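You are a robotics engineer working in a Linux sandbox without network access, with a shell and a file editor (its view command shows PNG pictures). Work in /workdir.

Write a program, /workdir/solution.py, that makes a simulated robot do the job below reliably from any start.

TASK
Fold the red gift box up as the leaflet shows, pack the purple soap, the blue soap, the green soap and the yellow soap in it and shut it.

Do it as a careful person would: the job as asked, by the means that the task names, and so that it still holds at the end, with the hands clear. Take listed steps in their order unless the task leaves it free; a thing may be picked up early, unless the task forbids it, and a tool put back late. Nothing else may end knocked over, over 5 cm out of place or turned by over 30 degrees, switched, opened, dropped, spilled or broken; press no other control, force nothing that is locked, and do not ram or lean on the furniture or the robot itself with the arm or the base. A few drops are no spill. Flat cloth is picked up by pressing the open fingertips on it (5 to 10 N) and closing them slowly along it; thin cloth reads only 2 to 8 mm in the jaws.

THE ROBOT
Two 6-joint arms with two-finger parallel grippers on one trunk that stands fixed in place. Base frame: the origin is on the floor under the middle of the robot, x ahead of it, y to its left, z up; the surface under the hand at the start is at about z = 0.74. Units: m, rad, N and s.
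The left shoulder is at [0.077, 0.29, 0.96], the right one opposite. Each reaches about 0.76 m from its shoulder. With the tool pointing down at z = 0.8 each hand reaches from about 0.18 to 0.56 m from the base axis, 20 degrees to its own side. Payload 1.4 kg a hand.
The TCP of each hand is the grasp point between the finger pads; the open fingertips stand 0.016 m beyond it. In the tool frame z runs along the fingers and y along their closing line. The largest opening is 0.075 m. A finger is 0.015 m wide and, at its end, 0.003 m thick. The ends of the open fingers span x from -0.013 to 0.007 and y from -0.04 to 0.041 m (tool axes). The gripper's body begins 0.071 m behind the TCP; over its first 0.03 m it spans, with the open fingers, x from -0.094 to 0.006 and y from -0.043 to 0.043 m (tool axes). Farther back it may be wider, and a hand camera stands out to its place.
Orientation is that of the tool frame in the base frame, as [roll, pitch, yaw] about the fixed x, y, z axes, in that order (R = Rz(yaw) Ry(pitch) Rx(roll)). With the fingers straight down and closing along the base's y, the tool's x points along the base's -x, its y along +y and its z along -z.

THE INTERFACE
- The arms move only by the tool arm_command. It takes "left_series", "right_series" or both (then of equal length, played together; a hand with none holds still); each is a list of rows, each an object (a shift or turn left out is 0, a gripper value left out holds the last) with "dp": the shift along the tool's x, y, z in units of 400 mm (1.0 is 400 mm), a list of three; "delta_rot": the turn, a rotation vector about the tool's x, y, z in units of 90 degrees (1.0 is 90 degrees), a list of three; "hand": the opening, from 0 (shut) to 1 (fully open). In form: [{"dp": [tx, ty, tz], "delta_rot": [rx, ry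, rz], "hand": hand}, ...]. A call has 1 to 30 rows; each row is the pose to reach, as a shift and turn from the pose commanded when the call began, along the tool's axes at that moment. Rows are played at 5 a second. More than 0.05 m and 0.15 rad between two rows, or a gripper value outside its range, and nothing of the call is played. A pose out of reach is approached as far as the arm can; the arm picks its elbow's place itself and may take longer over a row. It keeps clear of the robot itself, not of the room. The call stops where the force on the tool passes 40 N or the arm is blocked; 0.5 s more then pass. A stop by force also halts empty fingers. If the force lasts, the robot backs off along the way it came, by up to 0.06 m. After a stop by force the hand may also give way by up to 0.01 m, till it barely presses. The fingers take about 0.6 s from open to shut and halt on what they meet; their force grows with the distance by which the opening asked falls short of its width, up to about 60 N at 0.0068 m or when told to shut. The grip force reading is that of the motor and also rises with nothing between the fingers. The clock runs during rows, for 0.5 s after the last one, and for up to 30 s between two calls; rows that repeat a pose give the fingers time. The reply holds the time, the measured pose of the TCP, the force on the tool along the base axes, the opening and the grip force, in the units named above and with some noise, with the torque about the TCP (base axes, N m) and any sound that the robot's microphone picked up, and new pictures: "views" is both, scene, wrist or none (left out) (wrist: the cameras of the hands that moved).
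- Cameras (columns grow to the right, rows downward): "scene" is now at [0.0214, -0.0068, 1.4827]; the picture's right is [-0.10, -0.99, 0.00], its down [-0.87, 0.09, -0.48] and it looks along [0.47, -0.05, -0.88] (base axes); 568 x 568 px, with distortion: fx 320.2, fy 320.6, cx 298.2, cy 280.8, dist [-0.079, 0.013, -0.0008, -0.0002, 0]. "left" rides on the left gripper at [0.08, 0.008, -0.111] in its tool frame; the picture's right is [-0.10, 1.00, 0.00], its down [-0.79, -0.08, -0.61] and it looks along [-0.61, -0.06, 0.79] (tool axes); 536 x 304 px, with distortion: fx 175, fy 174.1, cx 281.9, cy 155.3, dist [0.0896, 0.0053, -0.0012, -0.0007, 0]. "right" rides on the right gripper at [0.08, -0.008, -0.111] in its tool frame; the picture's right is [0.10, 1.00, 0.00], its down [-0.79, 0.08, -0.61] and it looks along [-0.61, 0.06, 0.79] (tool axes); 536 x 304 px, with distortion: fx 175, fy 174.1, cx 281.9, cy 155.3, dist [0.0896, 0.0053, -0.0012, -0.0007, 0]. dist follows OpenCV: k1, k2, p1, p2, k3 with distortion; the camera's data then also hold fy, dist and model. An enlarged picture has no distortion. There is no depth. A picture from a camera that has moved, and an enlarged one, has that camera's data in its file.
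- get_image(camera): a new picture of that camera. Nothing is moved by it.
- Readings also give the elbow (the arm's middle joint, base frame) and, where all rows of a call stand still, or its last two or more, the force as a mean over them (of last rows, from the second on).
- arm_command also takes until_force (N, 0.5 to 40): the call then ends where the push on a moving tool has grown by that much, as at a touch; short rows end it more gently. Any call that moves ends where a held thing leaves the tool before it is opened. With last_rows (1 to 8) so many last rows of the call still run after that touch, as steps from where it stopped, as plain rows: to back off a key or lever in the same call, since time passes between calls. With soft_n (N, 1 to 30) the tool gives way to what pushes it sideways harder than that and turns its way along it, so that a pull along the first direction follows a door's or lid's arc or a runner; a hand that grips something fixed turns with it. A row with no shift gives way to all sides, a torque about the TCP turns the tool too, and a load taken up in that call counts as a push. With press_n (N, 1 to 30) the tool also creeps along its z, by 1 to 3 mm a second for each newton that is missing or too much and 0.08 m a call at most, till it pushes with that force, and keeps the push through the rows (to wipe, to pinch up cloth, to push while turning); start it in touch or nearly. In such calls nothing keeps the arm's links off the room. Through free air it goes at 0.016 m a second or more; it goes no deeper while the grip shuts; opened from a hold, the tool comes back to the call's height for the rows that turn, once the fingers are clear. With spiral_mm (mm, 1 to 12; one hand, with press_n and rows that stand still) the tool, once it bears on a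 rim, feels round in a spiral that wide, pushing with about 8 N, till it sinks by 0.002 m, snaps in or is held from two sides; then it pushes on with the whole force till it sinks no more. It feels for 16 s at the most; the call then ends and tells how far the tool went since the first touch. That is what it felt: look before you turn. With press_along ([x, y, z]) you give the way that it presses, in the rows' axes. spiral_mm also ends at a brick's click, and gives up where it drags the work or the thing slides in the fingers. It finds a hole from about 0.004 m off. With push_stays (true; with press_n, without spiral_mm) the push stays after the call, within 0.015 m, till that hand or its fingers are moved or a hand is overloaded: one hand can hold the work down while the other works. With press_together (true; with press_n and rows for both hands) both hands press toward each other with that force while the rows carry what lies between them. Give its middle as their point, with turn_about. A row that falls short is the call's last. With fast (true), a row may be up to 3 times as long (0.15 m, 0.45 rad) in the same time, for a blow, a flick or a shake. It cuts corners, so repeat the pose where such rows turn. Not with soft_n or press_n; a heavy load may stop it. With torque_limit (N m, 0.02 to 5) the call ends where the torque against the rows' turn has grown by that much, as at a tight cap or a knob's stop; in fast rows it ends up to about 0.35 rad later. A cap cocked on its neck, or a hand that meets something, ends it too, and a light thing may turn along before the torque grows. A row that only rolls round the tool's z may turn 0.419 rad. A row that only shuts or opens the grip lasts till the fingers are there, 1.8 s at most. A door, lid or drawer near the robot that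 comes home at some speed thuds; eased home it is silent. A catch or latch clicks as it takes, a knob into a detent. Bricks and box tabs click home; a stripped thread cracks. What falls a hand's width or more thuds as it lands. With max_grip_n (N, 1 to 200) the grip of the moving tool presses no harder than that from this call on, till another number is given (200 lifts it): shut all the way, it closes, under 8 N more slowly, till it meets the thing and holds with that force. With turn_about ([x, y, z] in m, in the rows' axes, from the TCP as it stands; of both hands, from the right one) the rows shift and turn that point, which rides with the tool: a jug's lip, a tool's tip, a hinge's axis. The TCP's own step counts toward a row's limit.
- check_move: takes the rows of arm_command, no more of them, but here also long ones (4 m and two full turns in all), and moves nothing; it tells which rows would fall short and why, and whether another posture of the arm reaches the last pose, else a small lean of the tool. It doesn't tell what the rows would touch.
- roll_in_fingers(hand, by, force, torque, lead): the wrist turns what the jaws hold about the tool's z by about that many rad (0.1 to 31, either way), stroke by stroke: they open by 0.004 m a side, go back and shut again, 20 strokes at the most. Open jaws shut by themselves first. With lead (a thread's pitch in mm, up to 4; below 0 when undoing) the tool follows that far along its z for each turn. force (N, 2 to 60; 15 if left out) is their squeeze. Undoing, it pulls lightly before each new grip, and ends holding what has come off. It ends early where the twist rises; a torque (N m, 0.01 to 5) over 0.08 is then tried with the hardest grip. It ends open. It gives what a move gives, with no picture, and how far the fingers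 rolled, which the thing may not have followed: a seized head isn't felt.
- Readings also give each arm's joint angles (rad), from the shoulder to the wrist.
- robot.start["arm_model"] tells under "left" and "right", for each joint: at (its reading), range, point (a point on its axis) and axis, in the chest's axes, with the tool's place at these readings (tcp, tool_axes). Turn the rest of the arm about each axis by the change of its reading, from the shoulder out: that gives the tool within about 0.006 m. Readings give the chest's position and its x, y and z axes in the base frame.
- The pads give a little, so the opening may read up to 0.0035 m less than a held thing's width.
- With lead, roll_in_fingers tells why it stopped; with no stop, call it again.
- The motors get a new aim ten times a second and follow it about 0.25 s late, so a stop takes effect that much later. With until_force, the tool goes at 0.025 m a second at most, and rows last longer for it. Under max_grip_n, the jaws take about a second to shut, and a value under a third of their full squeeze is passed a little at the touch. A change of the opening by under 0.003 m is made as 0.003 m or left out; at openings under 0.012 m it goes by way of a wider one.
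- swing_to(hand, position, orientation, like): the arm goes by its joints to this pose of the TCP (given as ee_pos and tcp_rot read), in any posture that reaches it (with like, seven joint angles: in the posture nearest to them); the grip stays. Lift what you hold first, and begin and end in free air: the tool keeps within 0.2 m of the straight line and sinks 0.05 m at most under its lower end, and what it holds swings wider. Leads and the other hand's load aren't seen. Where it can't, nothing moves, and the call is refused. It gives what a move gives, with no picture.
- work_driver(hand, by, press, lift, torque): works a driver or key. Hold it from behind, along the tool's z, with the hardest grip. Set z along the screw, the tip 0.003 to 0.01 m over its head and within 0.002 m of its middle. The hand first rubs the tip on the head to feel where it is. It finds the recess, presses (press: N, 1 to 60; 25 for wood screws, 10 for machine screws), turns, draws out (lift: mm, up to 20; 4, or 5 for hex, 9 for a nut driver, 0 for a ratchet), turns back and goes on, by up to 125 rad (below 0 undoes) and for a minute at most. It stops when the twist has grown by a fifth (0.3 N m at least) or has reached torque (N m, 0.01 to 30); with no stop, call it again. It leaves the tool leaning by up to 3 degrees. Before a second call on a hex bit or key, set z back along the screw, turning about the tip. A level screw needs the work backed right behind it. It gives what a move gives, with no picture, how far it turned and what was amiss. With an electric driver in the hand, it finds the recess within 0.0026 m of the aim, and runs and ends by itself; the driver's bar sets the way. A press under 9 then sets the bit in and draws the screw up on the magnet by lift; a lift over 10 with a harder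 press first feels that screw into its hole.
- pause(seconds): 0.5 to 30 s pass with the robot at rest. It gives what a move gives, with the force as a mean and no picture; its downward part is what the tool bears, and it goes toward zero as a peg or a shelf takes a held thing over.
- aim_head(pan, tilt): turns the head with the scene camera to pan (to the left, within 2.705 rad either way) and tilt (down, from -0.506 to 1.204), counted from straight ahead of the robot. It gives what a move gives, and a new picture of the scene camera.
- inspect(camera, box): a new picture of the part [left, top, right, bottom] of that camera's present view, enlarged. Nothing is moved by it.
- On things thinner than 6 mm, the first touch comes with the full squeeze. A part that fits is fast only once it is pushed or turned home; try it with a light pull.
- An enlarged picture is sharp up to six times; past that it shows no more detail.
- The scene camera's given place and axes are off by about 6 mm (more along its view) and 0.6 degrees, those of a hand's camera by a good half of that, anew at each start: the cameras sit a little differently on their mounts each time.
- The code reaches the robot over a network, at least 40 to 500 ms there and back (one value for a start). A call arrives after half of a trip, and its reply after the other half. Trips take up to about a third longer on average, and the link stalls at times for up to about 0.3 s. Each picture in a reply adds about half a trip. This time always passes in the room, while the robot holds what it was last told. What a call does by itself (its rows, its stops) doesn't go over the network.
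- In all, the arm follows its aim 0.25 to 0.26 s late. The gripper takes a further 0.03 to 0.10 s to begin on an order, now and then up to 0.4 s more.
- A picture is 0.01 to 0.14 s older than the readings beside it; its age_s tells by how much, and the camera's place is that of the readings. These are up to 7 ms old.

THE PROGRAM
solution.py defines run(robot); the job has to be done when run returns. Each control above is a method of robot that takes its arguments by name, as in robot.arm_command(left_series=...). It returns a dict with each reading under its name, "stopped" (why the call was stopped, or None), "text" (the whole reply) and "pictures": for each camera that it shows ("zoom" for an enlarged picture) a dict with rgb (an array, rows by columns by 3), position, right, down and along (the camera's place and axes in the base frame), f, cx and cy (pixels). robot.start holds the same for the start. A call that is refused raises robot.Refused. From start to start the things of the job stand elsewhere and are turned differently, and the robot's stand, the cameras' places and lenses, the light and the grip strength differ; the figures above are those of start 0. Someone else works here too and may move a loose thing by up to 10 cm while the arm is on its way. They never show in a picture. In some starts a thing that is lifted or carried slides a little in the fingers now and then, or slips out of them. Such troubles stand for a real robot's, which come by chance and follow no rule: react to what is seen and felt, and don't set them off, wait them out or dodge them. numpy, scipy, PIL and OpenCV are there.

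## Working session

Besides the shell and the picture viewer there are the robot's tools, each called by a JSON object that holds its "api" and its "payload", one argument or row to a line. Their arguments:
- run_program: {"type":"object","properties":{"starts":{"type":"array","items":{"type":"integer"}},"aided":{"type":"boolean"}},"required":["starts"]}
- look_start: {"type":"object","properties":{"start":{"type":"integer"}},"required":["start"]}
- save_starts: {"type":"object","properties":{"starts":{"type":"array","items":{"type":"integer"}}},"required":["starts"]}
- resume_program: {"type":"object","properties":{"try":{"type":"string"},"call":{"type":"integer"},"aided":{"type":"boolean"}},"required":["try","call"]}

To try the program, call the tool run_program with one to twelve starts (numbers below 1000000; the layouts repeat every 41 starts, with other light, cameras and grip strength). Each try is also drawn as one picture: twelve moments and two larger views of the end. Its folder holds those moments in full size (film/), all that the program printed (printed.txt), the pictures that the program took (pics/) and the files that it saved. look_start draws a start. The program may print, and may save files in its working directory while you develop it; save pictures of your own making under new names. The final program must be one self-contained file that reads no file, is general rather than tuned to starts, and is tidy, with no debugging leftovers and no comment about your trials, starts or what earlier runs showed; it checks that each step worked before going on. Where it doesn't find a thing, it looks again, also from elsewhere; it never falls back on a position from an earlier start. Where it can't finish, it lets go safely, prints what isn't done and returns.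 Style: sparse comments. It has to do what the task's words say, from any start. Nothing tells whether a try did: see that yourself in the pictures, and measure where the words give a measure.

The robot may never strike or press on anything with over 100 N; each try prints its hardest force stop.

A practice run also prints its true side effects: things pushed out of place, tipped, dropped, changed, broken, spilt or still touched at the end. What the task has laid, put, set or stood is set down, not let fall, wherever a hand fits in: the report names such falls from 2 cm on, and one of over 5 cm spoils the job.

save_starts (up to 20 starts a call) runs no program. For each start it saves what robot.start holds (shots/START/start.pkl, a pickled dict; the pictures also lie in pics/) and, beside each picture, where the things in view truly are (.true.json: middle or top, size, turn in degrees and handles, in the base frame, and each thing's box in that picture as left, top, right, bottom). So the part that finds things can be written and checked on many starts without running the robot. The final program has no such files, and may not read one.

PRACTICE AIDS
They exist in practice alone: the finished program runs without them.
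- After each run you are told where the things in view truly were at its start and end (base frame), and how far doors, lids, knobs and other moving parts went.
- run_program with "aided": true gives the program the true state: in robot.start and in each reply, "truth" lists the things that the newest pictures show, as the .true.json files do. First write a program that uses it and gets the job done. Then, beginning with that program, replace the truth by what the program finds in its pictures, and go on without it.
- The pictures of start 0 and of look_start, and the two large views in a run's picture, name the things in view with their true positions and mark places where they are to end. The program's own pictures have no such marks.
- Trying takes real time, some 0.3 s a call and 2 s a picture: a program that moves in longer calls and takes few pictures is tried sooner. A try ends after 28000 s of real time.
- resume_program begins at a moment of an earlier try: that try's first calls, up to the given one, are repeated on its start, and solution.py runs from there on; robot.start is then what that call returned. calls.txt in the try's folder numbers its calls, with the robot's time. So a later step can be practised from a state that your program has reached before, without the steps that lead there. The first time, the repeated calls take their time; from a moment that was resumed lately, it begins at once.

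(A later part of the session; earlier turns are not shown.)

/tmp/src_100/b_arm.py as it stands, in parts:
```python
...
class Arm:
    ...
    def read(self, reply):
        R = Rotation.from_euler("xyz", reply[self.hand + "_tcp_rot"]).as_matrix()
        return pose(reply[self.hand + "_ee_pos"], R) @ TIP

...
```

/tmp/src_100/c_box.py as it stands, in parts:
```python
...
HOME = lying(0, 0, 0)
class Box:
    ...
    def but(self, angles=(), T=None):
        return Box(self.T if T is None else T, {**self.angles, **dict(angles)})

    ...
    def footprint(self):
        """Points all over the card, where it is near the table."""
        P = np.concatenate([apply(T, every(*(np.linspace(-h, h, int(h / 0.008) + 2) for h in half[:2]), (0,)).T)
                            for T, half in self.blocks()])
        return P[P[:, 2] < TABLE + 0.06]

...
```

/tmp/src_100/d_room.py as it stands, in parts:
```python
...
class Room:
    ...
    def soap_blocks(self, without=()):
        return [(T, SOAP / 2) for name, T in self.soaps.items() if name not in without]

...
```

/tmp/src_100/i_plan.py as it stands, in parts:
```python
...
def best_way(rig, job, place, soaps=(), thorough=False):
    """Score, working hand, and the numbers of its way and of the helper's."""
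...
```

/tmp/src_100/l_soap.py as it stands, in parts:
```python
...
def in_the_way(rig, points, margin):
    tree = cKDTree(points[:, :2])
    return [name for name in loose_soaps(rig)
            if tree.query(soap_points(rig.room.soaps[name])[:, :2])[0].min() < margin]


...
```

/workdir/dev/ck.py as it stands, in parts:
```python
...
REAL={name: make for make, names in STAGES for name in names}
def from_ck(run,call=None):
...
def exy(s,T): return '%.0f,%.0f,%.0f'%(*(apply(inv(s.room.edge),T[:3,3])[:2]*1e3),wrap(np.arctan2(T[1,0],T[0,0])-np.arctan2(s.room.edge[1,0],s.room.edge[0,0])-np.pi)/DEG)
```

```bash
cd /workdir && ls -d runs/100*; grep -n "CK" runs/100_start143/log.txt | cut -c1-200 | tail -40; tail -30 runs/100_start143/log.txt | cut -c1-260
```

```text
runs/100_start143
runs/100_start144
runs/100_start145
runs/100_start146
runs/100_start147
runs/100_start149
runs/100_start150
runs/100_start151
runs/100_start153
runs/100_start154
runs/100_start155
runs/100_start156
12:CK 57 carry t=449 clock=92
19:CK 67 carry t=486 clock=141
35:CK 88 carry t=530 clock=184
42:CK 98 before side+ t=560 clock=209
68:CK 131 before side- t=641 clock=267
95:CK 166 before front ear+ t=729 clock=327
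105:CK 181 tow_box t=762 clock=357
108:CK 186 before front ear- t=789 clock=373
118:CK 201 tow_box t=826 clock=403
121:CK 206 before front t=842 clock=418
144:CK 236 before front t=911 clock=470
164:CK 263 before back ear- t=976 clock=519
174:CK 278 tow_box t=1008 clock=548
177:CK 283 before back ear+ t=1028 clock=565
187:CK 298 tow_box t=1072 clock=595
190:CK 303 before wing+ t=1089 clock=611
218:CK 338 before wing- t=1171 clock=667
245:CK 372 before flap t=1254 clock=727
268:CK 402 before lid t=1325 clock=779
298:CK 412 end t=1387 clock=805
  job lid right z [ 0.   -0.53 -0.85] x [1. 0. 0.] p [  0. 269.] | pin [  9. -53.] [-0.28 -0.14 -0.95] from 0,63
     406 4  0,63  w72 g0 e[1 1 -1] L[0 0 0] x[0 0 0] F[1 1 2] t-2 | e[4 1 0] F[-3 0 10] t-0
     407 7  0,63  w72 g2 e[-1 1 -1] L[0 -5 0] x[0 0 0] F[2 7 0] t-1 | e[3 1 0] F[3 2 20] t-0
     408 26  32,63  w72 g0 e[0 -2 -2] L[0 0 0] x[0 0 0] F[0 0 -1] t-1 | e[1 -2 -1] F[-7 -2 0] t0
  box 411 152,418,-1 moved [  2. -17.] -1.5 err [ 0. -1.] -0.7 [0.01]  front 88/89 rim 84/88 inner 92/92 lid 32 flap 64/63 side+ 89/89 fe+ 90/90 be+ 89/90 wing+ 92/92 side- 89 fe- 90 be- 91 wing- 91/91
  soap blue 46,539,-54 moved 7 err [-1. -2.  0.] 1 []
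plan [('back', '152,418,-1'), ('shut', '145,418,22')]
plan [('back', '152,418,-1'), ('shut', '145,418,22')]
plan [('back', '152,418,-1'), ('shut', '145,418,22')]
plan [('back', '152,418,-1'), ('shut', '145,418,22')]
plan [('back', '152,418,-1'), ('shut', '145,418,22')]
plan [('back', '152,418,-1'), ('shut', '145,418,22')]
## FAILED there is no way to fold the back
Traceback (most recent call last):
  File "solution.py", line 2780, in run
    try: MAIN(s); brief('DONE')
         ~~~~^^^
  File "solution.py", line 2788, in <lambda>
    CHUNK=99; LOOK_AWAY=False; WATCH=1; ALSO=[]; MAIN=lambda s:do_the_job(s)
                                                               ~~~~~~~~~~^^^
  File "solution.py", line 2613, in do_the_job
    fold(rig, name, jobs, plan)
    ~~~~^^^^^^^^^^^^^^^^^^^^^^^
  File "solution.py", line 2591, in fold
    job = get_ready(rig, name, jobs, plan, len(tried))
  File "solution.py", line 2583, in get_ready
    raise Failed(f"there is no way to fold the {name}")
<run_path>.Failed: there is no way to fold the back

CK 412 end t=1387 clock=805
```

```bash
cd /workdir && cat dev/harness.py | head -220
```

```text
import pickle,base64,time,traceback
np.set_printoptions(precision=3,suppress=True,linewidth=200)
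NAMES={'right side':'side+','left side':'side-','right front ear':'front ear+','left front ear':'front ear-','right back ear':'back ear+','left back ear':'back ear-','front wall':'front','wall top':'rim','inner wall':'inner','back wall':'back','lid':'lid','right lid wing':'wing+','left lid wing':'wing-','lid flap':'flap'}
short=lambda n:n.replace('front ear','fe').replace('back ear','be')
LOGF=open('log.txt','w'); OBS=[]; BRIEF=[]; T_START=time.time()
def log(*a): print(*a,file=LOGF,flush=True)
def brief(s): BRIEF.append(s); log('##',s)
G=globals()
def hook(name,owner=None):
    def deco(f):
        old=getattr(owner,name) if owner else G.get(name)
        g=lambda *a,**k:f(old,*a,**k)
        if owner: setattr(owner,name,g)
        else: G[name]=g
    return deco
Rig.n=0; Rig.watch=None; Rig.truth=None
@hook('call',Rig)
def _(old,s,name,**k):
    r=old(s,name,**k); s.n+=1
    more=[l for l in r['text'].split('\n') if not l.startswith(('left_','right_','chest','head pan','clock')) and 'joints allow' not in l and not l.startswith('stops so far')]
    if more and name=='arm_command':
        log('  !',s.n,' | '.join(more)[:260]); t=' '.join(more)
        BRIEF.append('!%d:'%s.n+('slip' if 'held thing' in t else 'reach' if 'out of reach' in t else 'stop' if r['stopped'] else t.replace('heard: ','')[:14]))
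    if 'truth' in r and r.get('pictures'): s.truth=r['truth']
    return r
def true_box(s,prior):
    T={t['name'][13:] or 'box':t for t in s.truth if t['name'].startswith('red')}; A={NAMES[k]:v['now'] for k,v in T.items() if k in NAMES}; P=prior.T
    if 'box' in T: c=T['box']['centre']; P=lying(c[0],c[1],T['box']['yaw']*DEG)
    B=prior.but(A,P)
    if 'back' not in A and 'lid' in T:
        c=T['lid']['centre']; l=B.angles['lid']*DEG; y=apply(inv(P),c)[1]-0.0865
        B=B.but({'back':(np.arctan2(c[2]-0.7415,y)-np.arctan2(0.0816*np.sin(l),0.048+0.0816*np.cos(l)))/DEG})
    return B,set(A),T.get('box',{}).get('tilt',0)
def true_soaps(s): return [pose(t['centre'],turn([0,0,t['yaw']*DEG])) for t in s.truth if t['name']=='soap']
def fmt(B,names): return ','.join('%.0f'%B.angles[n] for n in names)
def keep(s,tag,pic,**more):
    OBS.append(dict(tag=tag,n=s.n,pic={**{k:v for k,v in pic.items() if k!='rgb'},'png':cv2.imencode('.png',pic['rgb'][:,:,::-1])[1].tobytes()},truth=s.truth,balls=s.balls(),skew=s.skew,white=s.white,room=pickle.dumps(s.room.__dict__),
        prior=s.box and (s.box.T,s.box.angles),reply={k:v for k,v in s.reply.items() if k not in('pictures','truth')},arm={h:(s.arm[h].errors,s.arm[h].mount) for h in SIDE},**more))
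TAG=['survey',()]
@hook('view_of')
def _(old,s,camera,picture=None):
    if picture is not None and camera!='scene': return old(s,camera,picture)
    picture=picture or picture_of(s,camera)
    keep(s,TAG[0],picture,camera=camera,names=TAG[1]); return old(s,camera,picture)
def picture_of(s,camera): return s.call('get_image',camera=camera)['pictures'][camera]
def tagged(name,tag):
    @hook(name)
    def _(old,s,*a):
        was=TAG[:]; TAG[:]=tag,a[0] if a else ()
        try: return old(s,*a)
        finally: TAG[:]=was
for _a in(('see_box','box'),('see_soaps','soaps'),('box_still_there','still'),('soap_offset','hover'),('calibrate','cal')): tagged(*_a)
Rig.world=np.eye(4)
@hook('survey')
def _(old,s):
    old(s); r=s.room; f=inv(r.edge)@r.leaflet[0][0]
    if s.truth: s.world=s.box.T@inv(true_box(s,s.box)[0].T)
    log('survey edge %.0f %.1f deep %.0f ends %.0f %.0f leaflet %.0f %.0f'%(r.edge[:3,3]@r.edge[:3,0]*1e3,np.arctan2(r.edge[1,0],r.edge[0,0])/DEG,r.deep*1e3,r.ends[0]*1e3,r.ends[1]*1e3,f[0,3]*1e3-100,f[1,3]*1e3),'skew',(gap(np.eye(4),s.skew)*1e3).round(),'world',(gap(inv(s.world)@s.box.T,s.box.T)*1e3).round())
@hook('see_box')
def _(old,s,names=()):
    was=s.box; mf=[]; keepf=G['find_box']
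    def fb(*a): r=keepf(*a); mf.append(round(float(r[1]),2)); return r
    G['find_box']=fb
    try: old(s,names)
    finally: G['find_box']=keepf
    B=s.box; d=gap(was.T,B.T); X,seen,tilt=true_box(s,B) if s.truth else (B,set(),0); e=gap(s.world@X.T,B.T)
    log('  box',s.n,edge_xy(s,B.T),'moved',(B.T[:3,:3].T@d[:3]*1e3).round()[:2],'%.1f'%(d[5]/DEG),'err',(e[:2]*1e3).round(),'%.1f'%(e[5]/DEG),mf,'tilt %s'%tilt if tilt else '',' '.join('%s %.0f%s'%(short(n),B.angles[n],'/%.0f'%X.angles[n] if n in seen else '') for n in CREASES if max(abs(B.angles[n]),abs(X.angles[n]))>1))
    names=list(names)
    if names: BRIEF[-1]+='='+fmt(B,names[:3] if 'side' not in names[0] else names[:1])
    bad=[short(n)+'%.0f/%.0f'%(B.angles[n],X.angles[n]) for n in seen if abs(B.angles[n]-X.angles[n])>9]
    if bad: brief('VIS[%s]'%' '.join(bad))
@hook('see_soaps')
def _(old,s):
    was=dict(s.room.soaps); old(s); S=true_soaps(s) if s.truth else []
    for n,T in s.room.soaps.items():
        m=np.linalg.norm(gap(was[n],T)[:2]) if n in was else 1; U=min(S+[T@pose([1,0,0])],key=lambda U:np.linalg.norm((s.world@U)[:2,3]-T[:2,3])); e=gap(s.world@U,T)
        if m>0.006 or 0.006<np.linalg.norm(e[:3])<0.9: log('  soap',n,edge_xy(s,T),'moved %.0f'%(m*1e3),'err',(e[:3]*1e3).round(),'%.0f'%(wrap(e[5],np.pi)/DEG),[t['tilt'] for t in s.truth or [] if t['name']=='soap' and t['tilt']])
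@hook('box_still_there')
def _(old,s):
    r=old(s)
    if not r: brief('boxmoved')
    return r
@hook('soap_offset')
def _(old,s,n,h):
    r=old(s,n,h); T=s.room.soaps[n]
    if r is None: brief('soapgone')
    else: d=gap(T,r@T); log('     offset',(T[:3,:3].T@d[:3]*1e3).round()[:2],'%.0f'%(d[5]/DEG))
    return r
CALS=[]
@hook('fit_camera')
def _(old,*a): r=old(*a); CALS.append(round(r[1]*1e3,1)); return r
@hook('calibrate')
def _(old,s,h):
    CALS.clear(); old(s,h); a=s.arm[h]
    log('cal',h,len(a.views),(a.errors[:6]/DEG).round(1),(a.errors[6:9]*1e3).round(1),(a.errors[12:]*1e3).round(1),'res',*[round(1e3*np.linalg.norm((a.camera(r)@inv(a.mount)-v@inv(a.mount))[:3,3]),1) for r,v in a.views],'mf',*CALS)
    brief('cal%d'%len(a.views))
def state(s): return pickle.dumps({**{k:v for k,v in s.__dict__.items() if k not in('robot','reply','arm','room','box','truth','watch','job','plan','scene','last_look')},'scene':{k:s.scene.__dict__[k] for k in('T','f','centre','dist','size')},'arm':{h:s.arm[h].__dict__ for h in SIDE},'room':s.room.__dict__,'box':(s.box.T,s.box.angles)})
def checkpoint(s,tag):
    open(f'ck{s.n}.pkl','wb').write(state(s)); log('CK',s.n,tag,'t=%.0f clock=%.0f'%(time.time()-T_START,s.reply['clock'])); pickle.dump(OBS,open('obs.pkl','wb'))
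def restore(s):
    d=min((pickle.loads(base64.b64decode(x)) for x in STATE),key=lambda d:sum(np.abs(d['asked'][h]-s.asked[h]).sum() for h in SIDE))
    for h in SIDE: s.arm[h].__dict__.update(d['arm'][h])
    s.room.__dict__.update(d.pop('room')); s.box=Box(*d.pop('box')); d.pop('arm'); s.scene=View.__new__(View); s.scene.__dict__.update(d.pop('scene')); s.__dict__.update(d)
def where_in(s,h):
    B=s.box.T; W=inv(B)@s.where(h); return (W[:3,3]*1000+[0,0,1.5])
RAW=[]
@hook('advance',Stroke)
def _(old,k,end):
    s=k.rig; job=s.job; W=k.work; R=s.box.T[:3,:3].T; i=lambda v:' '.join('%d'%round(x) for x in v)
    for e in [*range(k.done+CHUNK,end,CHUNK),end]:
        old(k,e); miss=k.miss(); j=e-1; mark=W.marks.get(e,''); t=''; B=None
        if k.helpers and AIDED and (WATCH==2 and mark not in('table','press') and k.loads[k.hand][j].any() or WATCH and (mark in('held','deepest','squeezed','latch','ajar') or W.grips.get(e)==200) or WATCH==3):
            s.truth=None; picture_of(s,'scene'); tr=s.truth or []; B,seen,tilt=true_box(s,s.box) if tr else (s.box,set(),0)
            if not set(job.moving)<=seen: picture_of(s,k.hand); s.truth=tr+[x for x in s.truth or [] if x['name'] not in {y['name'] for y in tr}]; B,seen,tilt=true_box(s,s.box)
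            t='true %s d %s%s'%(','.join('%.0f'%B.angles[n] if n in seen else '?' for n in job.moving+[n for n in ALSO if n not in job.moving]),(R@(s.world@B.T-s.box.T)[:3,3]*1000).round()[:2],' tilt %s'%tilt if tilt else '')
        log('    ',s.n,j,mark,fmt(W.boxes[j],job.moving) if k.helpers else '',t,'w%.0f g%.0f e[%s] L[%s] x[%s] F[%s] t%.0f'%(s.width(k.hand)*1e3,s.reply[k.hand+'_grip_force'],i(-R@miss*1000),i(R@k.loads[k.hand][j,:3]),i(R@k.extra),i(R@s.reply[k.hand+'_force']),s.trim[k.hand][2]*1e3),
            *['| e[%s] F[%s] t%.0f'%(i(R@(s.where(o)-k.poses[o][j])[:3,3]*1000),i(R@s.reply[o+'_force']),s.trim[o][2]*1e3) for o in k.helpers])
Rig.job=None
@hook('perform')
def _(old,s,job,h,a,b):
    checkpoint(s,'before '+job.moving[0]); z=job.work.poses[a,len(job.work.boxes)//3]; p=job.helper.poses[b,9]
    log('  job',job.moving[0],h,'z',z[:3,2].round(2),'x',z[:3,0].round(1),'p',(z[:2,3]*1e3).round(),'| pin',(p[:2,3]*1e3).round(),p[:3,2].round(2),'from',fmt(s.box,job.moving))
    BRIEF.append(short('roll' if 'rim' in job.after and 'side+' in job.after else 'shut' if job.after.get('back',0)>60 else job.moving[0])+h[0].upper())
    s.job=job; old(s,job,h,a,b); s.job=None
def edge_xy(s,T): return '%.0f,%.0f,%.0f'%(*(apply(inv(s.room.edge),T[:3,3])[:2]*1e3),wrap(np.arctan2(T[1,0],T[0,0])-np.arctan2(s.room.edge[1,0],s.room.edge[0,0])-np.pi)/DEG)
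for _name in('tow_box','drag_box'):
    @hook(_name)
    def _(old,s,goal,_name=_name): checkpoint(s,_name); log('  ',_name,edge_xy(s,s.box.T),'->',edge_xy(s,goal)); BRIEF.append(_name[:3]); return old(s,goal)
@hook('carry')
def _(old,s,n,h,f,w,l,g):
    checkpoint(s,'carry'); log('  carry',n,h,edge_xy(s,s.room.soaps[n]),'->',edge_xy(s,g),'leans %.0f %.0f tip %.0f'%(lean_of(f),lean_of(l),np.arccos(min(1,g[2,2]))/DEG)); old(s,n,h,f,w,l,g)
    d=gap(g,s.room.soaps[n]); brief('%s%s(%.0f)'%('PK' if in_tray(s.box,g) else 'pk',h[0].upper(),np.linalg.norm(d[:2])*1e3)); log('     off',(g[:3,:3].T@d[:3]*1e3).round(),'%.0f'%(wrap(d[5],np.pi)/DEG))
@hook('press')
def _(old,s,h,T,f,shift=0*UP,friction=0.4,meanwhile=None):
    if shift.any(): log('  draw',h,(shift*1e3).round(),'lean %.0f'%lean_of(T)); return old(s,h,T,f,shift,friction)
    W=inv(s.box.T)@T; log('  press',h,(W[:3,3]*1e3).round(),'z',W[:3,2].round(2),'x',W[:3,0].round(2)); BRIEF.append('prs'); old(s,h,T,f,meanwhile=meanwhile)
    if AIDED: picture_of(s,'scene'); log('     true',fmt(true_box(s,s.box)[0],['front','rim','inner']))
@hook('draw_nearer')
def _(old,s,n):
    T=s.room.soaps[n]; r=old(s,n)
    if r: brief('draw(%.0f)'%(np.linalg.norm(gap(T,s.room.soaps[n])[:2])*1e3))
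    return r
@hook('plan_places')
def _(old,s,jobs,free=False):
    s.plan=old(s,{n:j for n,j in jobs.items() if not(free and folded(s.box,n))},free); BRIEF.append('plan')
    log('plan',[(short(n),edge_xy(s,P.T)) for n,(P,_) in s.plan.items()]); return s.plan
def run(robot):
    if STATE:
        for h in(*SIDE,'scene'): robot.start.setdefault('pictures',{}).setdefault(h,dict(position=[0,0,0],right=[1,0,0],down=[0,1,0],along=[0,0,1],rgb=np.uint8(np.random.rand(8,8,3)*200)))
    G['AIDED']='truth' in robot.start; s=Rig(robot)
    if STATE: restore(s); G['survey']=G['calibrate']=lambda *a:None
    try: MAIN(s); brief('DONE')
    except (Failed,robot.Refused) as e: brief('FAILED %s'%e); log(traceback.format_exc())
    except Exception: brief('ERROR '+traceback.format_exc()[-700:])
    if s.box: checkpoint(s,'end')
    if LOOK_AWAY:
        try: s.robot.aim_head(pan=2.6,tilt=-0.4)
        except Exception: pass
    print(' '.join(BRIEF),'| n=%d clock=%.0f t=%.0f'%(s.n,s.reply['clock'],time.time()-T_START))
CHUNK=99; LOOK_AWAY=False; WATCH=1; ALSO=[]; MAIN=lambda s:do_the_job(s)
```

```bash
cd /workdir && cat src/i_plan.py; cat dev/ck.py; head -42 runs/100_start143/log.txt | cut -c1-250; grep -n "^plan\|tow_box\|drag_box\| soap " runs/100_start143/log.txt | cut -c1-250 | head -40
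```

```text
AMPLE, GOOD = 15, 5
BULK = np.r_[N_FINGERS - 4, N_FINGERS + np.array([1, 7, 9, 10]), N_HAND + np.array([0, 2, 4, 6])]


def loads_at(place, loads):
    return np.concatenate([loads[..., :3] @ place[:3, :3].T, loads[..., 3:] @ place[:3, :3].T], -1)


def in_reach(rig, hand, path, place, steps):
    """The ways of a path that the hand can reach: their numbers, merits, postures and postures to ask for."""
    arm = rig.arm[hand]
    poses = place @ path.poses[:, steps]
    q = arm.solve(poses)
    off_edge = np.where(poses[..., 2, 3] < TABLE + 0.012, rig.room.depth(poses[..., :3, 3]) / MM - 8, 99)
    merit = np.minimum(path.spare, np.minimum(leeway(arm.asked(q)), off_edge).min(1))
    ways = np.flatnonzero(merit > 0)
    q = q[ways]
    asked = q + give(hand, q, loads_at(place, path.loads[ways][:, steps]))
    strain = np.linalg.norm((arm.at(asked) - poses[ways])[..., :3, 3], axis=-1)
    # A tightly folded arm reads its force badly.
    unfolded = np.where(path.loads[ways][:, steps, 2] < -10, (2.7 - q[..., 2]) * 25, 99)
    ease = np.minimum.reduce([leeway(arm.asked(asked)), (0.095 - strain) * 500, unfolded])
    return ways, np.minimum(merit[ways], ease.min(1)), q, asked


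def in_the_clear(rig, hand, path, place, steps, most, soaps, moving=()):
    """The best of those ways, rated also for what the arm might run into, with their spheres."""
    ways, merit, q, asked = in_reach(rig, hand, path, place, steps)
    wrist = links(hand, q)[0] @ np.r_[WRIST, 1]
    near = np.minimum(distances(wrist[..., :3], rig.room.fixtures + ROBOT_BLOCKS).min(1) / MM - 40, merit)
    best = np.argsort(-np.minimum(near, AMPLE) - 0.3 * path.liking[ways])[:most]
    best = best[near[best] > 0]
    ways, merit = ways[best], merit[best]
    true, asked = (spheres(hand, p[best], path.openings[steps]) for p in (q, asked))
    spare = np.minimum.reduce([rig.room.off_fixtures(true), off_itself(true), off_itself(asked) + 0.003])
    if soaps:
        spare = np.minimum(spare, 2 * off_things(true, soaps, False))
    for i, step in enumerate(steps):
        arm = true[:, i, N_HAND:] - place[:3, 3]
        blocks = [TOP] + path.boxes[step].blocks(moving)
        spare[:, i] = np.minimum(spare[:, i], (distances(arm @ place[:3, :3], blocks) - LINK_RADII - 0.008).min(-1))
    merit = np.minimum(merit, spare.min(1) / MM)
    return tuple(v[merit > 0] for v in (ways, merit, true, asked))


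def box_fits(room, corners, place):
    """Millimetres between the box and the fixtures, or by which it is safely on the table."""
    clear = distances(apply(place, corners), room.fixtures + ROBOT_BLOCKS[1:]).min() / MM
    return min(clear, room.depth(place[:3, 3]) / MM - 75)


def best_pair(liking, merit, arms, i, j, rounds):
    """Of the pairs of ways i and j, the best once the room between the arms is counted in."""
    (true_a, asked_a), (true_b, asked_b) = arms
    merit = np.minimum(merit, apart(asked_a[:, :, BULK][i], RADII[BULK], asked_b[:, :, BULK][j], RADII[BULK]).min(1) / MM - 11)
    order = np.argsort(-(merit + liking))
    order, best = order[merit[order] > 0], (-9, 0)
    for k in np.array_split(order[:20 * rounds], rounds):
        if not len(k) or merit[k[0]] + liking[k[0]] < best[0] + 1:
            break
        for P, Q, margin in ((true_a, true_b, 8), (asked_a, asked_b, 5)):
            merit[k] = np.minimum(merit[k], apart(P[i[k]], RADII, Q[j[k]], RADII).min(1) / MM - margin)
        best = max(best, max(zip(np.where(merit[k] > 0, merit[k] + liking[k], -9), k)))
    return best


def best_way(rig, job, place, soaps=(), thorough=False):
    """Score, working hand, and the numbers of its way and of the helper's."""
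    best = (-9, None, 0, 0)
    limit = min(AMPLE, box_fits(rig.room, job.corners, place))
    steps = np.union1d(spaced(len(job.work.boxes), 24), job.keys) if thorough else job.keys
    care = 3 if thorough else 1
    for hand in SIDE if limit > 0 else ():
        a, merit_a, *arm_a = in_the_clear(rig, hand, job.work, place, steps, 30 * care, soaps, job.moving)
        if not len(a) or (np.minimum(merit_a, limit) + job.work.liking[a]).max() < best[0]:
            continue
        b, merit_b, *arm_b = in_the_clear(rig, OTHER[hand], job.helper, place, steps, 80 * care, soaps)
        i, j = np.nonzero(np.abs(job.work.line[a, None] - job.helper.line[b]) < 0.025)
        liking = job.work.liking[a[i]] + job.helper.liking[b[j]]
        merit = np.minimum(np.minimum(merit_a[i], merit_b[j]), limit)
        keep = np.argsort(-(merit + liking))[:900 * care]
        i, j = i[keep], j[keep]
        score, k = best_pair(liking[keep], merit[keep], (arm_a, arm_b), i, j, 4 * care ** 2)
        if score > best[0]:
            best = (score, hand, a[i[k]], b[j[k]])
    return best


def places_around(room, box, turnable):
    """Places for the box on a grid over the table, and what it costs to get there."""
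    start = apply(inv(room.edge), box.T[:3, 3])
    square = np.arctan2(-room.edge[1, 0], -room.edge[0, 0])
    yaws = square + np.r_[-135, -112, -90, np.arange(-45, 46, 11.25)] * DEG if turnable else [box.yaw]
    depth, along, yaw = every(np.arange(0.095, 0.31, 0.025), start[1] + np.arange(-8, 9) * 0.045, yaws)
    places = pose(apply(room.edge, np.c_[depth, along, 0 * depth]) * [1, 1, 0], turn(yaw[:, None] * UP))
    cost = np.hypot(depth - start[0], along - start[1]) / 0.06 + np.abs(wrap(yaw - box.yaw)) / 0.5
    cost += 15 * turnable * (np.abs(wrap(yaw - square)) > 1)
    near = np.linalg.norm(places[:, :2, 3] - [0.25, 0], axis=1) < 0.48
    return places[near], cost[near]


def find_place(rig, jobs, box, soaps=()):
    """The value of the place that suits the next job and as many as can be of those after it, and that place."""
    places, cost = places_around(rig.room, box, can_turn(box))
    value = np.full(len(places), -99.0)
    for k in np.argsort(cost):
        if cost[k] > 10 + 3 * min(len(jobs) - 1, 3) - value.max():
            break
        if way_for_box(rig.room, box, places[k], soaps)[1] < 0.003:
            continue
        score = best_way(rig, jobs[0], places[k], soaps)[0]
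        value[k] = min(score, 10) - cost[k] - 20 * (score < 0)
        for job in jobs[1:4] if score > 4 and value[k] + 9 > value.max() else ():
            if best_way(rig, job, places[k], soaps)[0] < GOOD + 1:
                break
            value[k] += 3
    best = (-99, None)
    for k in np.argsort(-value)[:12]:
        if value[k] < max(best[0], -25):
            break
        quick, sure = (min(best_way(rig, jobs[0], places[k], soaps, thorough)[0], 10) for thorough in (False, True))
        if sure > 0 and value[k] + sure - quick > best[0]:
            best = (value[k] + sure - quick, places[k])
    return best


def can_turn(box):
    return any(55 < box.angles[name] < 110 for name in ("side+", "side-"))
# rig in the state of a checkpoint, on the dry robot
_n=__name__; __name__='x'; exec(open('/workdir/dev/dry.py').read()); __name__=_n
REAL={name: make for make, names in STAGES for name in names}
def from_ck(run,call=None):
    fs=glob.glob(f'/workdir/runs/{run}/ck*.pkl'); f=max(fs,key=lambda f:int(f.split('ck')[-1][:-4])) if call is None else f'/workdir/runs/{run}/ck{call}.pkl'
    global N; N=int(run.split('start')[1])%41
    d=pickle.load(open(f,'rb')); b=Bot(N); s=Rig(b)
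    for h in SIDE: s.arm[h].__dict__.update(d['arm'][h])
    s.room.__dict__.update(d.pop('room')); s.box=Box(*d.pop('box')); d.pop('arm'); s.scene=View.__new__(View); s.scene.__dict__.update(d.pop('scene')); s.__dict__.update(d)
    for h in SIDE:
        T=s.asked[h]@inv(TIP); b.r[h+'_ee_pos']=T[:3,3]; b.r[h+'_tcp_rot']=Rotation.from_matrix(T[:3,:3]).as_euler('xyz')
    s.reply=b.r; return s
def exy(s,T): return '%.0f,%.0f,%.0f'%(*(apply(inv(s.room.edge),T[:3,3])[:2]*1e3),wrap(np.arctan2(T[1,0],T[0,0])-np.arctan2(s.room.edge[1,0],s.room.edge[0,0])-np.pi)/DEG)
survey edge 192 -44.8 deep 536 ends -297 736 leaflet 352 125 skew [-0. 16. -9. 20. -2. -5.] world [-18.  -2.   0.   0.   0.   9.]
  box 9 160,130,1 moved [0. 0.] -0.0 err [-0. -0.] -0.0 [0.03]  
  soap blue 66,480,-101 moved 1000 err [ 0. -2.  0.] -1 []
  soap green 177,410,-82 moved 1000 err [-1. -2.  0.] -0 []
  soap purple 354,473,-106 moved 1000 err [ 0. -3.  0.] -1 []
  soap yellow 158,522,-72 moved 1000 err [-1. -3.  0.] -1 []
cal left 9 [-0.9  1.1 -1.2  1.5  0.3  2.6] [ 2.4 -2.5 -2.6] [-22.7  -1.9   1.7] res 5.1 3.1 2.5 3.4 2.0 1.2 0.7 0.8 1.8 mf 0.5 0.8 1.0 1.3 0.8 1.5 0.7 2.1 0.4 0.6
## cal9
cal right 8 [-0.1 -0.   0.6 -3.  -1.4  1.5] [ 0.6 -0.1 -2.4] [-27.3  -7.5   1.1] res 3.7 3.2 1.5 2.1 1.7 6.8 1.4 2.7 mf 0.5 0.6 0.4 0.8 0.8 26.0 7.9 1.5 0.7 0.3
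## cal8
plan [('side+', '160,130,1'), ('side-', '160,130,1'), ('fe+', '160,130,1'), ('fe-', '95,85,0'), ('front', '145,130,11'), ('inner', '145,130,11'), ('be-', '145,130,11'), ('be+', '170,400,0'), ('wing+', '170,400,0'), ('wing-', '170,400,0'), ('flap', '1
CK 57 carry t=449 clock=92
  carry blue left 66,480,-101 -> 42,535,-55 leans 7 7 tip 0
     offset [0. 0.] 0
  box 66 160,130,1 moved [ 0. -0.] -0.0 err [-0. -0.] -0.1 [0.03]  
  soap blue 48,533,-54 moved 6 err [-0. -1.  0.] 1 []
## pkL(6)
     off [-5. -4.  0.] 1
CK 67 carry t=486 clock=141
  carry green left 177,409,-82 -> 42,655,-135 leans 30 28 tip 0
     offset [2. 5.] 3
  box 77 160,130,1 moved [-0.  0.] -0.0 err [-0. -0.] -0.1 [0.04]  
  soap green 51,655,45 moved 9 err [-1. -2.  0.] -0 []
## pkL(9)
     off [ 6. -6.  0.] 0
  draw left [-78. -17.   0.] lean 40
     80 2    w0 g41 e[1 0 0] L[0 0 0] x[0 0 0] F[4 2 0] t-0
     81 4 press   w0 g40 e[4 1 -3] L[0 0 -1] x[0 0 0] F[-1 -1 2] t0
     82 8 press   w0 g40 e[2 1 -4] L[0 0 -3] x[0 0 0] F[4 2 3] t0
     83 12 press   w0 g40 e[0 6 -3] L[2 3 -3] x[0 0 0] F[-4 -3 5] t0
     84 16 deepest   w0 g40 e[0 7 -3] L[2 3 -3] x[0 0 0] F[-3 -2 4] t0
     85 20    w0 g40 e[0 0 -3] L[0 0 0] x[0 0 0] F[-1 0 -2] t0
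  box 87 160,130,1 moved [0. 0.] 0.0 err [-0. -0.] -0.1 [0.03]  
## draw(84)
CK 88 carry t=530 clock=184
  carry yellow left 111,451,-74 -> 122,575,34 leans 30 28 tip 0
     offset [3. 3.] 0
  box 97 160,130,1 moved [-0. -0.] -0.0 err [-0. -0.] -0.1 [0.04]  
  soap yellow 130,570,-147 moved 10 err [-0. -3.  0.] 1 []
## pkL(10)
     off [-4.  9.  0.] -0
CK 98 before side+ t=560 clock=209
3:  soap blue 66,480,-101 moved 1000 err [ 0. -2.  0.] -1 []
4:  soap green 177,410,-82 moved 1000 err [-1. -2.  0.] -0 []
5:  soap purple 354,473,-106 moved 1000 err [ 0. -3.  0.] -1 []
6:  soap yellow 158,522,-72 moved 1000 err [-1. -3.  0.] -1 []
11:plan [('side+', '160,130,1'), ('side-', '160,130,1'), ('fe+', '160,130,1'), ('fe-', '95,85,0'), ('front', '145,130,11'), ('inner', '145,130,11'), ('be-', '145,130,11'), ('be+', '170,400,0'), ('wing+', '170,400,0'), ('wing-', '170,400,0'), ('flap',
16:  soap blue 48,533,-54 moved 6 err [-0. -1.  0.] 1 []
23:  soap green 51,655,45 moved 9 err [-1. -2.  0.] -0 []
39:  soap yellow 130,570,-147 moved 10 err [-0. -3.  0.] 1 []
105:CK 181 tow_box t=762 clock=357
106:   tow_box 161,130,1 -> 95,85,0
118:CK 201 tow_box t=826 clock=403
119:   tow_box 103,84,1 -> 145,130,11
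174:CK 278 tow_box t=1008 clock=548
175:   tow_box 143,126,11 -> 170,400,0
187:CK 298 tow_box t=1072 clock=595
188:   tow_box 174,399,0 -> 145,399,0
274:  soap blue 46,539,-54 moved 7 err [-1. -2.  0.] 1 []
275:plan [('back', '152,418,-1'), ('shut', '145,418,22')]
276:plan [('back', '152,418,-1'), ('shut', '145,418,22')]
277:plan [('back', '152,418,-1'), ('shut', '145,418,22')]
278:plan [('back', '152,418,-1'), ('shut', '145,418,22')]
279:plan [('back', '152,418,-1'), ('shut', '145,418,22')]
280:plan [('back', '152,418,-1'), ('shut', '145,418,22')]
```

```bash
cd /workdir && export OMP_NUM_THREADS=1 OPENBLAS_NUM_THREADS=1 && cat > dev/t70.py <<'E'
exec(open('dev/ck.py').read())
s=from_ck('100_start143')
print({n:exy(s,T) for n,T in s.room.soaps.items()}, exy(s,s.box.T))
print(in_the_way(s,s.box.footprint(),0.005),in_the_way(s,s.box.footprint(),0.0005))
job=REAL['back'](s.box.but(T=HOME),'back',np.random.default_rng(0))
print(best_way(s,job,s.box.place,s.room.soap_blocks(),True),best_way(s,job,s.box.place,(),True))
E
python dev/t70.py; cat src/c_box.py | sed -n 30,91p; ls runs/100_start143 runs/100_start143/film
```

```text
{'blue': '46,539,-54', 'green': '51,655,-134', 'purple': '353,473,-107', 'yellow': '130,569,-146'} 152,418,-1
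['blue'] []
(np.float64(8.153623819304746), 'right', np.int64(94), np.int64(98)) (np.float64(8.153623819304746), 'right', np.int64(94), np.int64(98))
    FLAT[_name] = pose(MM * np.r_[_crease, 0], frame(UP, np.r_[_way, 0.0]))
    _P = apply(inv(FLAT[_name]), MM * np.c_[_outline, np.zeros(len(_outline))])
    OUTLINE[_name] = _P if np.cross(_P, np.roll(_P, -1, 0))[:, 2].sum() > 0 else _P[::-1]
    EXTENT[_name] = pose((_P.max(0) + _P.min(0)) / 2), (_P.max(0) - _P.min(0)) / 2 + HALF_CARD * UP
CREASES = [name for name in PANELS if name != "base"]
JOINT = {name: inv(FLAT[PANELS[name][0]]) @ FLAT[name] for name in CREASES}


def hinge(degrees):
    c, s = np.cos(degrees * DEG), np.sin(degrees * DEG)
    return np.array([[c, 0, -s, 0], [0, 1, 0, 0], [s, 0, c, 0], [0, 0, 0, 1]])


def lying(x, y, yaw):
    return pose([x, y, TABLE + HALF_CARD], turn([0, 0, yaw]))


HOME = lying(0, 0, 0)


class Box:
    """The base's pose and each crease's angle in degrees."""

    def __init__(self, T, angles=None):
        self.T = T
        self.angles = dict(angles or dict.fromkeys(CREASES, 0.0))

    def but(self, angles=(), T=None):
        return Box(self.T if T is None else T, {**self.angles, **dict(angles)})

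    @cached_property
    def frames(self):
        F = {"base": self.T}
        for name in CREASES:
            F[name] = F[PANELS[name][0]] @ JOINT[name] @ hinge(self.angles[name])
        return F

    def point(self, x, y, z):
        return apply(self.T, MM * np.array([x, y, z - 1.5]))

    def blocks(self, without=()):
        return [(F @ EXTENT[name][0], EXTENT[name][1]) for name, F in self.frames.items() if name not in without]

    def corners(self):
        return np.concatenate([apply(F, OUTLINE[name]) for name, F in self.frames.items()])

    def footprint(self):
        """Points all over the card, where it is near the table."""
        P = np.concatenate([apply(T, every(*(np.linspace(-h, h, int(h / 0.008) + 2) for h in half[:2]), (0,)).T)
                            for T, half in self.blocks()])
        return P[P[:, 2] < TABLE + 0.06]

    @property
    def place(self):
        """The move along the table that takes a box from HOME to here."""
        return self.T @ inv(HOME)

    @property
    def yaw(self):
        return np.arctan2(self.T[1, 0], self.T[0, 0])


runs/100_start143:
calls.txt
ck131.pkl
ck166.pkl
ck181.pkl
ck186.pkl
ck201.pkl
ck206.pkl
ck236.pkl
ck263.pkl
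ck278.pkl
ck283.pkl
ck298.pkl
ck303.pkl
ck338.pkl
ck372.pkl
ck402.pkl
ck412.pkl
ck57.pkl
ck67.pkl
ck88.pkl
ck98.pkl
film
film.png
log.txt
obs.pkl
pics
printed.txt
solution.py

runs/100_start143/film:
00_0s.png
01_46s.png
02_126s.png
03_184s.png
04_274s.png
05_370s.png
06_485s.png
07_571s.png
08_645s.png
09_698s.png
10_755s.png
11_839s.png
```

```bash
cd /workdir && cat runs/100_start145/log.txt | cut -c1-300; cat src/b_arm.py | sed -n 60,153p; cat dev/obs.py
```

```text
survey edge 161 -45.3 deep 529 ends -592 653 leaflet 168 -5 skew [-5. -3. -2. -4.  4. -0.] world [ 7. -1.  0.  0.  0. -6.]
  box 9 175,116,-0 moved [0. 1.] 0.1 err [-1. -1.] 0.1 [0.07]  
  soap blue 139,489,8 moved 1000 err [-6.  5.  0.] -5 []
  soap green 154,357,-106 moved 1000 err [-2. -1.  0.] 0 []
  soap purple 63,339,-20 moved 1000 err [-3. -2.  0.] 1 []
  soap yellow 304,376,-106 moved 1000 err [-3. -1.  0.] 0 []
cal left 5 [-0.1 -0.3  0.2  0.9  0.1 -0.9] [ 1.8 -1.9 -1.3] [12.8 -5.8 -0.2] res 2.7 3.4 0.4 1.7 0.9 mf 0.2 0.9 0.9 3.5 1.4 16.5 4.2 9.0 1.3 4.2
## cal5
## FAILED the right hand's camera does not show the blank well
Traceback (most recent call last):
  File "solution.py", line 2780, in run
    try: MAIN(s); brief('DONE')
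         ~~~~^^^
  File "solution.py", line 2788, in <lambda>
    CHUNK=99; LOOK_AWAY=False; WATCH=1; ALSO=[]; MAIN=lambda s:do_the_job(s)
                                                               ~~~~~~~~~~^^^
  File "solution.py", line 2608, in do_the_job
    calibrate(rig, hand)
    ~~~~~~~~~^^^^^^^^^^^
  File "solution.py", line 2640, in <lambda>
    g=lambda *a,**k:f(old,*a,**k)
                    ~^^^^^^^^^^^^
  File "solution.py", line 2722, in _
    CALS.clear(); old(s,h); a=s.arm[h]
                  ~~~^^^^^
  File "solution.py", line 2640, in <lambda>
    g=lambda *a,**k:f(old,*a,**k)
                    ~^^^^^^^^^^^^
  File "solution.py", line 2678, in _
    try: return old(s,*a)
                ~~~^^^^^^
  File "solution.py", line 1899, in calibrate
    raise Failed(f"the {hand} hand's camera does not show the blank well")
<run_path>.Failed: the right hand's camera does not show the blank well

CK 111 end t=244 clock=227
    bend = np.arccos(np.clip((reach ** 2 - UPPER ** 2 - FORE ** 2) / (2 * UPPER * FORE), -1, 1))
    second = np.arctan2(dot(e, out), e[..., 2]) - np.arctan2(FORE * np.sin(bend), UPPER + FORE * np.cos(bend))
    return np.stack([-s * np.arctan2(out[..., 1], out[..., 0]), second, bend + KINK, pitch - second - bend - KINK,
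                     np.pi / 2 + s * np.arcsin(np.clip(dot(z, across), -1, 1)),
                     -s * np.arctan2(dot(np.cross(x0, x), z), dot(x0, x))], -1)


def leeway(q):
    """How far a posture is from the joints' limits and from full stretch, in about millimetres."""
    room = np.minimum(q - LOW - [0, 0, 0, 0, 0.2, 0], HIGH - q - [0, 0, 0, 0, 0.2, 0]).min(-1)
    reach = np.sqrt(UPPER ** 2 + FORE ** 2 + 2 * UPPER * FORE * np.cos(np.maximum(q[..., 2] - KINK, 0)))
    return np.minimum(room * 80, (UPPER + FORE - 0.0035 - reach) * 480)


def give(hand, q, load):
    """How far the soft joints yield when the fingertips exert this force and torque."""
    T, shoulder, elbow, fourth, wrist = links(hand, q)
    s = SIDE[hand]
    foot = np.array([0.06, 0.3 * s, 0.96])
    across = np.cross(UP, unit(shoulder - foot))
    axes = -s * UP, across, across, across, s * np.cross(unit(wrist - fourth), across), -s * T[..., :3, 2]
    return np.stack([dot(axis, np.cross(T[..., :3, 3] - point, load[..., :3]) + load[..., 3:])
                     for axis, point in zip(axes, (foot, shoulder, elbow, fourth, wrist, wrist))], -1) / STIFFNESS


def hand_spheres(T, opening):
    sideways = np.r_[np.ones(len(FINGER)), -np.ones(len(FINGER)), np.zeros(len(PALM))][:, None] * EY
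    P = np.r_[FINGER[:, :3], FINGER[:, :3] * [1, -1, 1], PALM[:, :3]]
    P = P + sideways * np.asarray(opening)[..., None, None] / 2
    return P @ np.swapaxes(T[..., :3, :3], -1, -2) + T[..., None, :3, 3]


def spheres(hand, q, opening):
    T, shoulder, elbow, fourth, wrist = links(hand, q)
    motor = unit(np.cross(wrist - fourth, np.cross(UP, shoulder - [0.06, 0.3 * SIDE[hand], 0])))
    arm = [wrist + 0.078 * motor, wrist + 0.04 * motor, wrist, (wrist + fourth) / 2]
    arm += [fourth + (elbow - fourth) * t for t in (0, 0.2, 0.4, 0.6, 0.8)]
    arm += [elbow + (shoulder - elbow) * t for t in (0, 0.25, 0.5, 0.75, 1)]
    return np.concatenate([hand_spheres(T, opening), np.stack(arm, -2)], -2)


class Arm:
    """Where an arm truly is for its readings; learnt from what its camera sees."""
    SPREAD = np.r_[0.02, 0.02, 0.02, 0.05, 0.04, 0.04, [0.003] * 3, [0.007] * 3, 0.008, 0.008, 0.003]

    def __init__(self, hand, start):
        self.hand = hand
        self.errors = np.zeros(len(self.SPREAD))
        self.mount = inv(self.read(start)) @ camera_pose(start["pictures"][hand])
        self.views = []

    def read(self, reply):
        R = Rotation.from_euler("xyz", reply[self.hand + "_tcp_rot"]).as_matrix()
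        return pose(reply[self.hand + "_ee_pos"], R) @ TIP

    def slack(self, q, errors):
        pitch = q[..., 1:4].sum(-1, keepdims=True)
        return errors[:6] + np.sin(pitch) * [0, 0, 0.003, 0.012, 0, 0]

    def true(self, T, errors=None):
        errors = self.errors if errors is None else errors
        q = joints(self.hand, T)
        off = T[..., :3, 3] - links(self.hand, q)[0][..., :3, 3]
        return shifted(links(self.hand, q + self.slack(q, errors))[0], errors[12:15] + off)

    def solve(self, T):
        return joints(self.hand, shifted(T, -self.errors[12:15]))

    def asked(self, q):
        return q - self.slack(q, self.errors)

    def order(self, T):
        return links(self.hand, self.asked(self.solve(T)))[0]

    def at(self, q):
        return shifted(links(self.hand, q)[0], self.errors[12:15])

    def camera(self, T, errors=None):
        errors = self.errors if errors is None else errors
        return self.true(T, errors) @ nudged(self.mount, errors[6:12])

    def learn(self, reading, seen):
        self.views.append((reading, seen))
        readings, seen = (np.array(v) for v in zip(*self.views))
        tip = inv(self.mount)

        def misfit(errors):
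            A, B = self.camera(readings, errors) @ tip, seen @ tip
            turned = rotvec(A[:, :3, :3] @ np.swapaxes(B[:, :3, :3], 1, 2))
            return np.r_[(A - B)[:, :3, 3].ravel() / 0.0013, turned.ravel() / 0.005, errors / self.SPREAD]

        self.errors = least_squares(misfit, self.errors, loss="soft_l1", f_scale=2, x_scale=self.SPREAD).x


exec(open('/workdir/dev/lay.py').read().split("if __name__")[0])
NAMES={'right side':'side+','left side':'side-','right front ear':'front ear+','left front ear':'front ear-','right back ear':'back ear+','left back ear':'back ear-','front wall':'front','wall top':'rim','inner wall':'inner','back wall':'back','lid':'lid','right lid wing':'wing+','left lid wing':'wing-','lid flap':'flap'}
short=lambda n:n.replace('front ear','fe').replace('back ear','be')
def obs(run):
    O=pickle.load(open(glob.glob(f'/workdir/runs/{run}/obs.pkl')[0],'rb'))
    for o in O:
        o['pic']['rgb']=cv2.imdecode(np.frombuffer(o['pic']['png'],np.uint8),1)[:,:,::-1].copy()
        T={t['name'][13:] or 'box':t for t in o['truth'] or [] if t['name'].startswith('red')}; o['A']={NAMES[k]:v['now'] for k,v in T.items() if k in NAMES}
        o['T']=lying(*T['box']['centre'][:2],T['box']['yaw']*DEG) if 'box' in T else None
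    return O
def sheet(ims,cols,w,path='/workdir/pics/m.png'):
    ims=[cv2.resize(np.uint8(im),(w,int(im.shape[0]*w/im.shape[1])),interpolation=cv2.INTER_AREA) for im in ims]; h=max(i.shape[0] for i in ims); ims=[np.pad(i,((0,h-i.shape[0]),(0,0),(0,0))) for i in ims]
    ims+=[0*ims[0]]*(-len(ims)%cols); cv2.imwrite(path,np.vstack([np.hstack(ims[i:i+cols]) for i in range(0,len(ims),cols)])[:,:,::-1])
```

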